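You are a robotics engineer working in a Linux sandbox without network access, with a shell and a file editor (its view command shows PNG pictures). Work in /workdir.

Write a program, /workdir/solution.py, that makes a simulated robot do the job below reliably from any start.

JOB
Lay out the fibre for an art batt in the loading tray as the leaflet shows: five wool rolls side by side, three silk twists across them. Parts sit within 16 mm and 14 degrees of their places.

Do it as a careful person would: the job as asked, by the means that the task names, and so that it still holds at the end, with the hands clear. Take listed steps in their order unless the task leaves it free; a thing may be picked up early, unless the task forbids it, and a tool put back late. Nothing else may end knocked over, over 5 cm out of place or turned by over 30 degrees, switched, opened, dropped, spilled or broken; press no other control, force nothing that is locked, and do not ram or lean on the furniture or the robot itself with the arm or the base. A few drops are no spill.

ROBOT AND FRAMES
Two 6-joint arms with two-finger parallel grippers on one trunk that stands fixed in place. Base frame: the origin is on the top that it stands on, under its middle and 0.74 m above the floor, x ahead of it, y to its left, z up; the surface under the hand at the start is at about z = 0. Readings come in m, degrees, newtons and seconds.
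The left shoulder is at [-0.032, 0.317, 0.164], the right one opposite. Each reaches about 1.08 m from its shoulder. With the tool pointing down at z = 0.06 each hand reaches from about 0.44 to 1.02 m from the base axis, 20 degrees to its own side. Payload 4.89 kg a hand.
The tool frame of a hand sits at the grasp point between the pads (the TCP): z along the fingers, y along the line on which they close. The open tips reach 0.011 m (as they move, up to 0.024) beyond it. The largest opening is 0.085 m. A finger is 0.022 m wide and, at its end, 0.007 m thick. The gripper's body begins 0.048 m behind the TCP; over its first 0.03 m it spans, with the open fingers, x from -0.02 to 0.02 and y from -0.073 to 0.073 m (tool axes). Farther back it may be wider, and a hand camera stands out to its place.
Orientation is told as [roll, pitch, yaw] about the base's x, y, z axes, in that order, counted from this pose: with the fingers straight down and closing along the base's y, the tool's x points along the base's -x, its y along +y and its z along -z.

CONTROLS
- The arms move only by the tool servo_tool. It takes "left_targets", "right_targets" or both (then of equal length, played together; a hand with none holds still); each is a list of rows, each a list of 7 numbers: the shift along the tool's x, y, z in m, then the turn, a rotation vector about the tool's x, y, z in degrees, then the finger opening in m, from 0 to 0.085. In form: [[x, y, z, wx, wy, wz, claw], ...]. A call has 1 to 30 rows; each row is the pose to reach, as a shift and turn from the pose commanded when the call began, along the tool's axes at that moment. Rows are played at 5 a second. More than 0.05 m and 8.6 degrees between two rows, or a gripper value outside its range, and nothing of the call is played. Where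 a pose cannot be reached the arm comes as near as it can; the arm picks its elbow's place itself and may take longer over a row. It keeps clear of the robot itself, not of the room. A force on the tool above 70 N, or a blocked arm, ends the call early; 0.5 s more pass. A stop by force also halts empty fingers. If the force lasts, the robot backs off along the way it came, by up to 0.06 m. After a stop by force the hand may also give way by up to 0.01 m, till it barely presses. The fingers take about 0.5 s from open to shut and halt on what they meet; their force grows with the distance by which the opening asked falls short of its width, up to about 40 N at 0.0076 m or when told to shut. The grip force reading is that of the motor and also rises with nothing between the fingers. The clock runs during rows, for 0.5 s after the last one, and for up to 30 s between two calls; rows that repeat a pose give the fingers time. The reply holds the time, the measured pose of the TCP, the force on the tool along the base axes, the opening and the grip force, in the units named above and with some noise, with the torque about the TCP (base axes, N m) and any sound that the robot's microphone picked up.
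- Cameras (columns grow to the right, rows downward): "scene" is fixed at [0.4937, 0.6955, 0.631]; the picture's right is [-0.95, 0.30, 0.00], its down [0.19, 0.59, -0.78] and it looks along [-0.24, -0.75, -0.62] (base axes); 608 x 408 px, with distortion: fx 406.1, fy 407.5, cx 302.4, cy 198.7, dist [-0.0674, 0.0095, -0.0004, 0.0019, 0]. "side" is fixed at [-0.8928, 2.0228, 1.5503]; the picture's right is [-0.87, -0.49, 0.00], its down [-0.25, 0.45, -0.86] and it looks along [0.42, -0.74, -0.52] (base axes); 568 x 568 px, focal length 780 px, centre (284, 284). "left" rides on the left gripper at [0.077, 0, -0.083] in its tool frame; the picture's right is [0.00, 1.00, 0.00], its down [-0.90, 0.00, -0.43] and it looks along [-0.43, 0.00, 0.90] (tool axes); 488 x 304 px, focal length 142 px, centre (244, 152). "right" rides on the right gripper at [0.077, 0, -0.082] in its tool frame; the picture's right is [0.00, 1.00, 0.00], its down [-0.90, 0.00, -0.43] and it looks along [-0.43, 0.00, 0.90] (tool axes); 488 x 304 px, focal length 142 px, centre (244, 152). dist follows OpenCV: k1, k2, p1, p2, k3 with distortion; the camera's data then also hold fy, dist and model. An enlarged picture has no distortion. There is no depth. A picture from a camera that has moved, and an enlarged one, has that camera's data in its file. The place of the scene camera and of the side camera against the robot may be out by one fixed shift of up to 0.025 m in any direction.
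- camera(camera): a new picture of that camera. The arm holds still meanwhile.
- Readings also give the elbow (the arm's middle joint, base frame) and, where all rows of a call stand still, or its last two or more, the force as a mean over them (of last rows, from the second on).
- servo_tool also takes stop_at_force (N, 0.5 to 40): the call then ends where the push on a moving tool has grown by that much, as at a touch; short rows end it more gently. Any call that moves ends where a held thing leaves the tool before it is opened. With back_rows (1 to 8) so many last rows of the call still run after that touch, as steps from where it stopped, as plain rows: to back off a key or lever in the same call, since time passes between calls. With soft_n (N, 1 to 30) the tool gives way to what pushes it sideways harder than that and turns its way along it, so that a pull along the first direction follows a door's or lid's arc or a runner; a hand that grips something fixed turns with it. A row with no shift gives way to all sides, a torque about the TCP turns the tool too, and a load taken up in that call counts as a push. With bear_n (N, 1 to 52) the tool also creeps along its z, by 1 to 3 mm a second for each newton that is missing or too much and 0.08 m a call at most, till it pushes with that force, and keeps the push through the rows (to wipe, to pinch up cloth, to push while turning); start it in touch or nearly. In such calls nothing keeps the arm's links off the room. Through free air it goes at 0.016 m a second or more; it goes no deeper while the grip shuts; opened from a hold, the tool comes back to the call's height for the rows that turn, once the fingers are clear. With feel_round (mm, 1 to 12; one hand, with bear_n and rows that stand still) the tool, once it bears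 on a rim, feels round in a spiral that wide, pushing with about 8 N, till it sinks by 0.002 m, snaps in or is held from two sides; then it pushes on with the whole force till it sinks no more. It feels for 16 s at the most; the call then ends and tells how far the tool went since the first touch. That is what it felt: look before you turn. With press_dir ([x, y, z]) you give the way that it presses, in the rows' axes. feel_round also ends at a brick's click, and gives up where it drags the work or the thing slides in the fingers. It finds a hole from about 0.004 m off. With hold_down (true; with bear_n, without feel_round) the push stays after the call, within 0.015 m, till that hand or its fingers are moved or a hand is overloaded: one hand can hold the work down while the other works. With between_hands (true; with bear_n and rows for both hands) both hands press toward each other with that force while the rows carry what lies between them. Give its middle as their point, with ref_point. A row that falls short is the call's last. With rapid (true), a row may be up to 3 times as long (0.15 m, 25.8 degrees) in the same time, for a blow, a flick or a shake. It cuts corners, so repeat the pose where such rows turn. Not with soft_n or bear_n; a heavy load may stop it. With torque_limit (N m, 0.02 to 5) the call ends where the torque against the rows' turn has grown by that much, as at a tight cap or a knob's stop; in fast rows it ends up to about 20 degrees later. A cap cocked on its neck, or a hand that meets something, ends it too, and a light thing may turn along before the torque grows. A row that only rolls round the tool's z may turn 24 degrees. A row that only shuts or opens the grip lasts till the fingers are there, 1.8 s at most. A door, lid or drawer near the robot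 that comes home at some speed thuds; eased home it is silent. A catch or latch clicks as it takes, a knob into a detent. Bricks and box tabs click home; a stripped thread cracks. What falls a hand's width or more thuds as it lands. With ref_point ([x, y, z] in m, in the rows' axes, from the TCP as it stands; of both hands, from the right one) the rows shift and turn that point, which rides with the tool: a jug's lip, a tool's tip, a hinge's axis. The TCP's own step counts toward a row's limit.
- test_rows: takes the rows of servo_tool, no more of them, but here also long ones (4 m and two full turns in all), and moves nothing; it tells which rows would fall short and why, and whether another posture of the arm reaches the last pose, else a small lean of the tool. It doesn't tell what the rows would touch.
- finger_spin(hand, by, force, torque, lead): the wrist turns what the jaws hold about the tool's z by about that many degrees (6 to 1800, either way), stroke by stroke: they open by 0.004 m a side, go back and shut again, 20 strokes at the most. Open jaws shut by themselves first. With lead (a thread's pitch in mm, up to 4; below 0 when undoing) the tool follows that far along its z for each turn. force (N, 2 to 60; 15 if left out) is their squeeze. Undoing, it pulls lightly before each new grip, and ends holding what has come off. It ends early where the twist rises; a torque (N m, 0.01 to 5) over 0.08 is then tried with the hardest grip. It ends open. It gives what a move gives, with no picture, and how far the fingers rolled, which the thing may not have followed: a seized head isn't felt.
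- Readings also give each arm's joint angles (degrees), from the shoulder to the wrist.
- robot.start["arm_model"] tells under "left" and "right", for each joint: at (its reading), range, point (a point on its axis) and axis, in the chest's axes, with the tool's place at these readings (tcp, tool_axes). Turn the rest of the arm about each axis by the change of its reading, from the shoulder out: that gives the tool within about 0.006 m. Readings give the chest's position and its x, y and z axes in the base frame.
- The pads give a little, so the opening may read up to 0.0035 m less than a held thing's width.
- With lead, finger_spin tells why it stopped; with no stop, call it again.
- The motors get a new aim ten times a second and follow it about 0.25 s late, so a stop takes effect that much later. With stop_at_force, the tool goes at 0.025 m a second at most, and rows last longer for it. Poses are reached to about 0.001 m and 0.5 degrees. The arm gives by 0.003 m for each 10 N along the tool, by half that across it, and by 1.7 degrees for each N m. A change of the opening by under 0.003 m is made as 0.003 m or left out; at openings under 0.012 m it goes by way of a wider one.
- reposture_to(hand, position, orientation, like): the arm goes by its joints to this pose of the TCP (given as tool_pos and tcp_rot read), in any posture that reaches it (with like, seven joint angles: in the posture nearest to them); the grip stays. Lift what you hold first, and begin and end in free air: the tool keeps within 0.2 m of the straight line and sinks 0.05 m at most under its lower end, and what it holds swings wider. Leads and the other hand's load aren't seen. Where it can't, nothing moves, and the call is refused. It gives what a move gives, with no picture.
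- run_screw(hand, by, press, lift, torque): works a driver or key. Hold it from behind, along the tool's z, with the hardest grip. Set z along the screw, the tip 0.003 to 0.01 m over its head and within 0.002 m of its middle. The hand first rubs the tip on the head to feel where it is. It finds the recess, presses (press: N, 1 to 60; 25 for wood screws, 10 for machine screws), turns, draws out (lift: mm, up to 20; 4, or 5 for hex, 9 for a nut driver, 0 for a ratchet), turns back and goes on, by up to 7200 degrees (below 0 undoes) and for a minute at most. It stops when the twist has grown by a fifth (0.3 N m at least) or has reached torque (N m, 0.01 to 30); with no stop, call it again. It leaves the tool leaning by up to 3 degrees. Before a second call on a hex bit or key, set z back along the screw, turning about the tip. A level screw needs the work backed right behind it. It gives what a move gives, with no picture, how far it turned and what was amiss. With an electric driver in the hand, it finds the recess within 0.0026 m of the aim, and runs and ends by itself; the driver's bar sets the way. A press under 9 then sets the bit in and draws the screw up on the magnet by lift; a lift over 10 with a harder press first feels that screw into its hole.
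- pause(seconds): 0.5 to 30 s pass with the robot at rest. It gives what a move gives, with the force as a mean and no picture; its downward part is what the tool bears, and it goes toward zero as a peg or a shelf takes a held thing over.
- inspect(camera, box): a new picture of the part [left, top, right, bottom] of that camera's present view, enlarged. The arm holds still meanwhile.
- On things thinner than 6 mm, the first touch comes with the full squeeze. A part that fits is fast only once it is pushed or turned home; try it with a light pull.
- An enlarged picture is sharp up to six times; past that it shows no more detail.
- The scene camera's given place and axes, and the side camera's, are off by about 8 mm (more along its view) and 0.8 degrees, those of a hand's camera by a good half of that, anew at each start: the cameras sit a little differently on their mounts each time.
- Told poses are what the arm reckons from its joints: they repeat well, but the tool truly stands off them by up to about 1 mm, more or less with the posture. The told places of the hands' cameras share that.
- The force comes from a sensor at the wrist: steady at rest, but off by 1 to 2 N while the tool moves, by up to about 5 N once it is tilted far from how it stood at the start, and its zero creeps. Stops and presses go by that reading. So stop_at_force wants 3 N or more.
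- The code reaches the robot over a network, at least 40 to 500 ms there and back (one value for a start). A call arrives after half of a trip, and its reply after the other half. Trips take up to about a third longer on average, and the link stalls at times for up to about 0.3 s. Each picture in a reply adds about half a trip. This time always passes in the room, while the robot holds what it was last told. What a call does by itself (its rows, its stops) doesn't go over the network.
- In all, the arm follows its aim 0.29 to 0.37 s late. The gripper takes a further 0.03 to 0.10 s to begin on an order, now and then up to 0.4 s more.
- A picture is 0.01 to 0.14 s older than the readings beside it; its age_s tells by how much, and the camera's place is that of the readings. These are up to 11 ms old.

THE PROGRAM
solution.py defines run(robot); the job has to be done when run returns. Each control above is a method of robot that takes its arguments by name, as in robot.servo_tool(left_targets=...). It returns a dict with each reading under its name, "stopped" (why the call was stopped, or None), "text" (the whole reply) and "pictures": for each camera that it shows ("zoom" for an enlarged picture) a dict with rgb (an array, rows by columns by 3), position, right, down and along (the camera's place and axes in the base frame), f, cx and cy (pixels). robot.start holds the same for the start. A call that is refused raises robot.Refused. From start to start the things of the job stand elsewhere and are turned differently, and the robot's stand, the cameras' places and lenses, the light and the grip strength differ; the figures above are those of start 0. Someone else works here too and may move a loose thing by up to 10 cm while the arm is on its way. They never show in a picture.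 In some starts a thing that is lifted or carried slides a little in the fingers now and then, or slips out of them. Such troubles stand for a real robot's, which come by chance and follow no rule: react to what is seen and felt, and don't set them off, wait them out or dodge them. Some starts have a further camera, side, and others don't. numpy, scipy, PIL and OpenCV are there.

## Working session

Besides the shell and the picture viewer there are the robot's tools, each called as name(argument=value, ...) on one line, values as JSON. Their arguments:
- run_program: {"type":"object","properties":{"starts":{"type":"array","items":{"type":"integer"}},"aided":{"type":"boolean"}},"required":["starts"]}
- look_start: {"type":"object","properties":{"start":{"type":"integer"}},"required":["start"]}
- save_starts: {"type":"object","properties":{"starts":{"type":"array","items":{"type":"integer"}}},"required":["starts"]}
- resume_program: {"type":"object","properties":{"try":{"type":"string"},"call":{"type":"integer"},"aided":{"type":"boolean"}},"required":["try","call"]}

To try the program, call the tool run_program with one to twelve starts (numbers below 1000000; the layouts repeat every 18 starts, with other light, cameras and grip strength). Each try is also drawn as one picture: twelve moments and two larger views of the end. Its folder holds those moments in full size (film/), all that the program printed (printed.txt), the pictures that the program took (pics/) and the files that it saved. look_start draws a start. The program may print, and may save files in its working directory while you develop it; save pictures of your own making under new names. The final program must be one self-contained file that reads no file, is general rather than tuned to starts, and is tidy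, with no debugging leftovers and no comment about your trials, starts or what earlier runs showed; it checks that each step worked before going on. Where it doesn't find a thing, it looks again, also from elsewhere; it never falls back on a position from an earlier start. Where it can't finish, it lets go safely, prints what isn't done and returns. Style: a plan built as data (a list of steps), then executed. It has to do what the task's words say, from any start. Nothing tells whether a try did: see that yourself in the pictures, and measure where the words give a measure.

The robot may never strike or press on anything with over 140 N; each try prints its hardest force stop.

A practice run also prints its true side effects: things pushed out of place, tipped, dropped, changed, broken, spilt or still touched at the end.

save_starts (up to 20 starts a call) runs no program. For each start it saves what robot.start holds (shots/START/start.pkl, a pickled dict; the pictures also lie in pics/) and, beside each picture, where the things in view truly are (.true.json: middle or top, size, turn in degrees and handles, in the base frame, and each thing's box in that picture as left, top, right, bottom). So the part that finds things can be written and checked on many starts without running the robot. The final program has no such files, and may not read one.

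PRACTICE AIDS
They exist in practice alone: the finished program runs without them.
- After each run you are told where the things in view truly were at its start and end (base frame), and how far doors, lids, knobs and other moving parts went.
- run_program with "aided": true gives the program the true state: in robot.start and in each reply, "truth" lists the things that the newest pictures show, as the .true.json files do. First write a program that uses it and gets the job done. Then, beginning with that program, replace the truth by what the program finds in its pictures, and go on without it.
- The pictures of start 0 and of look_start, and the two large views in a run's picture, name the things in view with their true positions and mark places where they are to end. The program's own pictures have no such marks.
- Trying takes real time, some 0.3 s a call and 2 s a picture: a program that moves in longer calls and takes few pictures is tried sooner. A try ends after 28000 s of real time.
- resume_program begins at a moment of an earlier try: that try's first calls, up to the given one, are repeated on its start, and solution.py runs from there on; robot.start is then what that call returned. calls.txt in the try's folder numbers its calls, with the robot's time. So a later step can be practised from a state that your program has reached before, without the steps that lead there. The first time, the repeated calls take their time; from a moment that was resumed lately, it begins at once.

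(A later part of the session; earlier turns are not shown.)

View /workdir/pics/m.png

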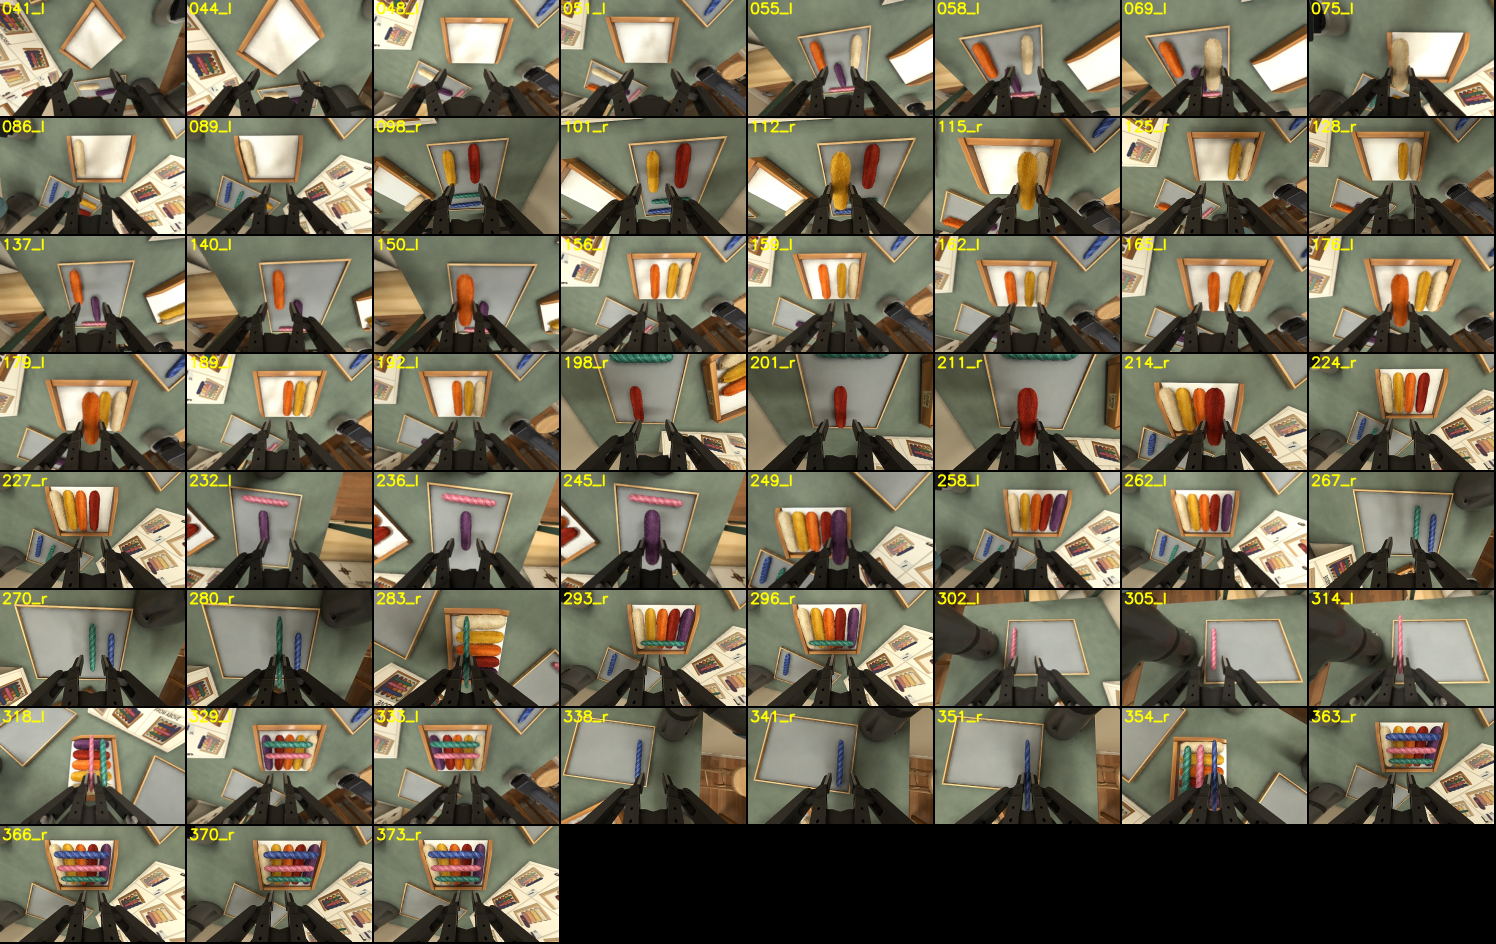

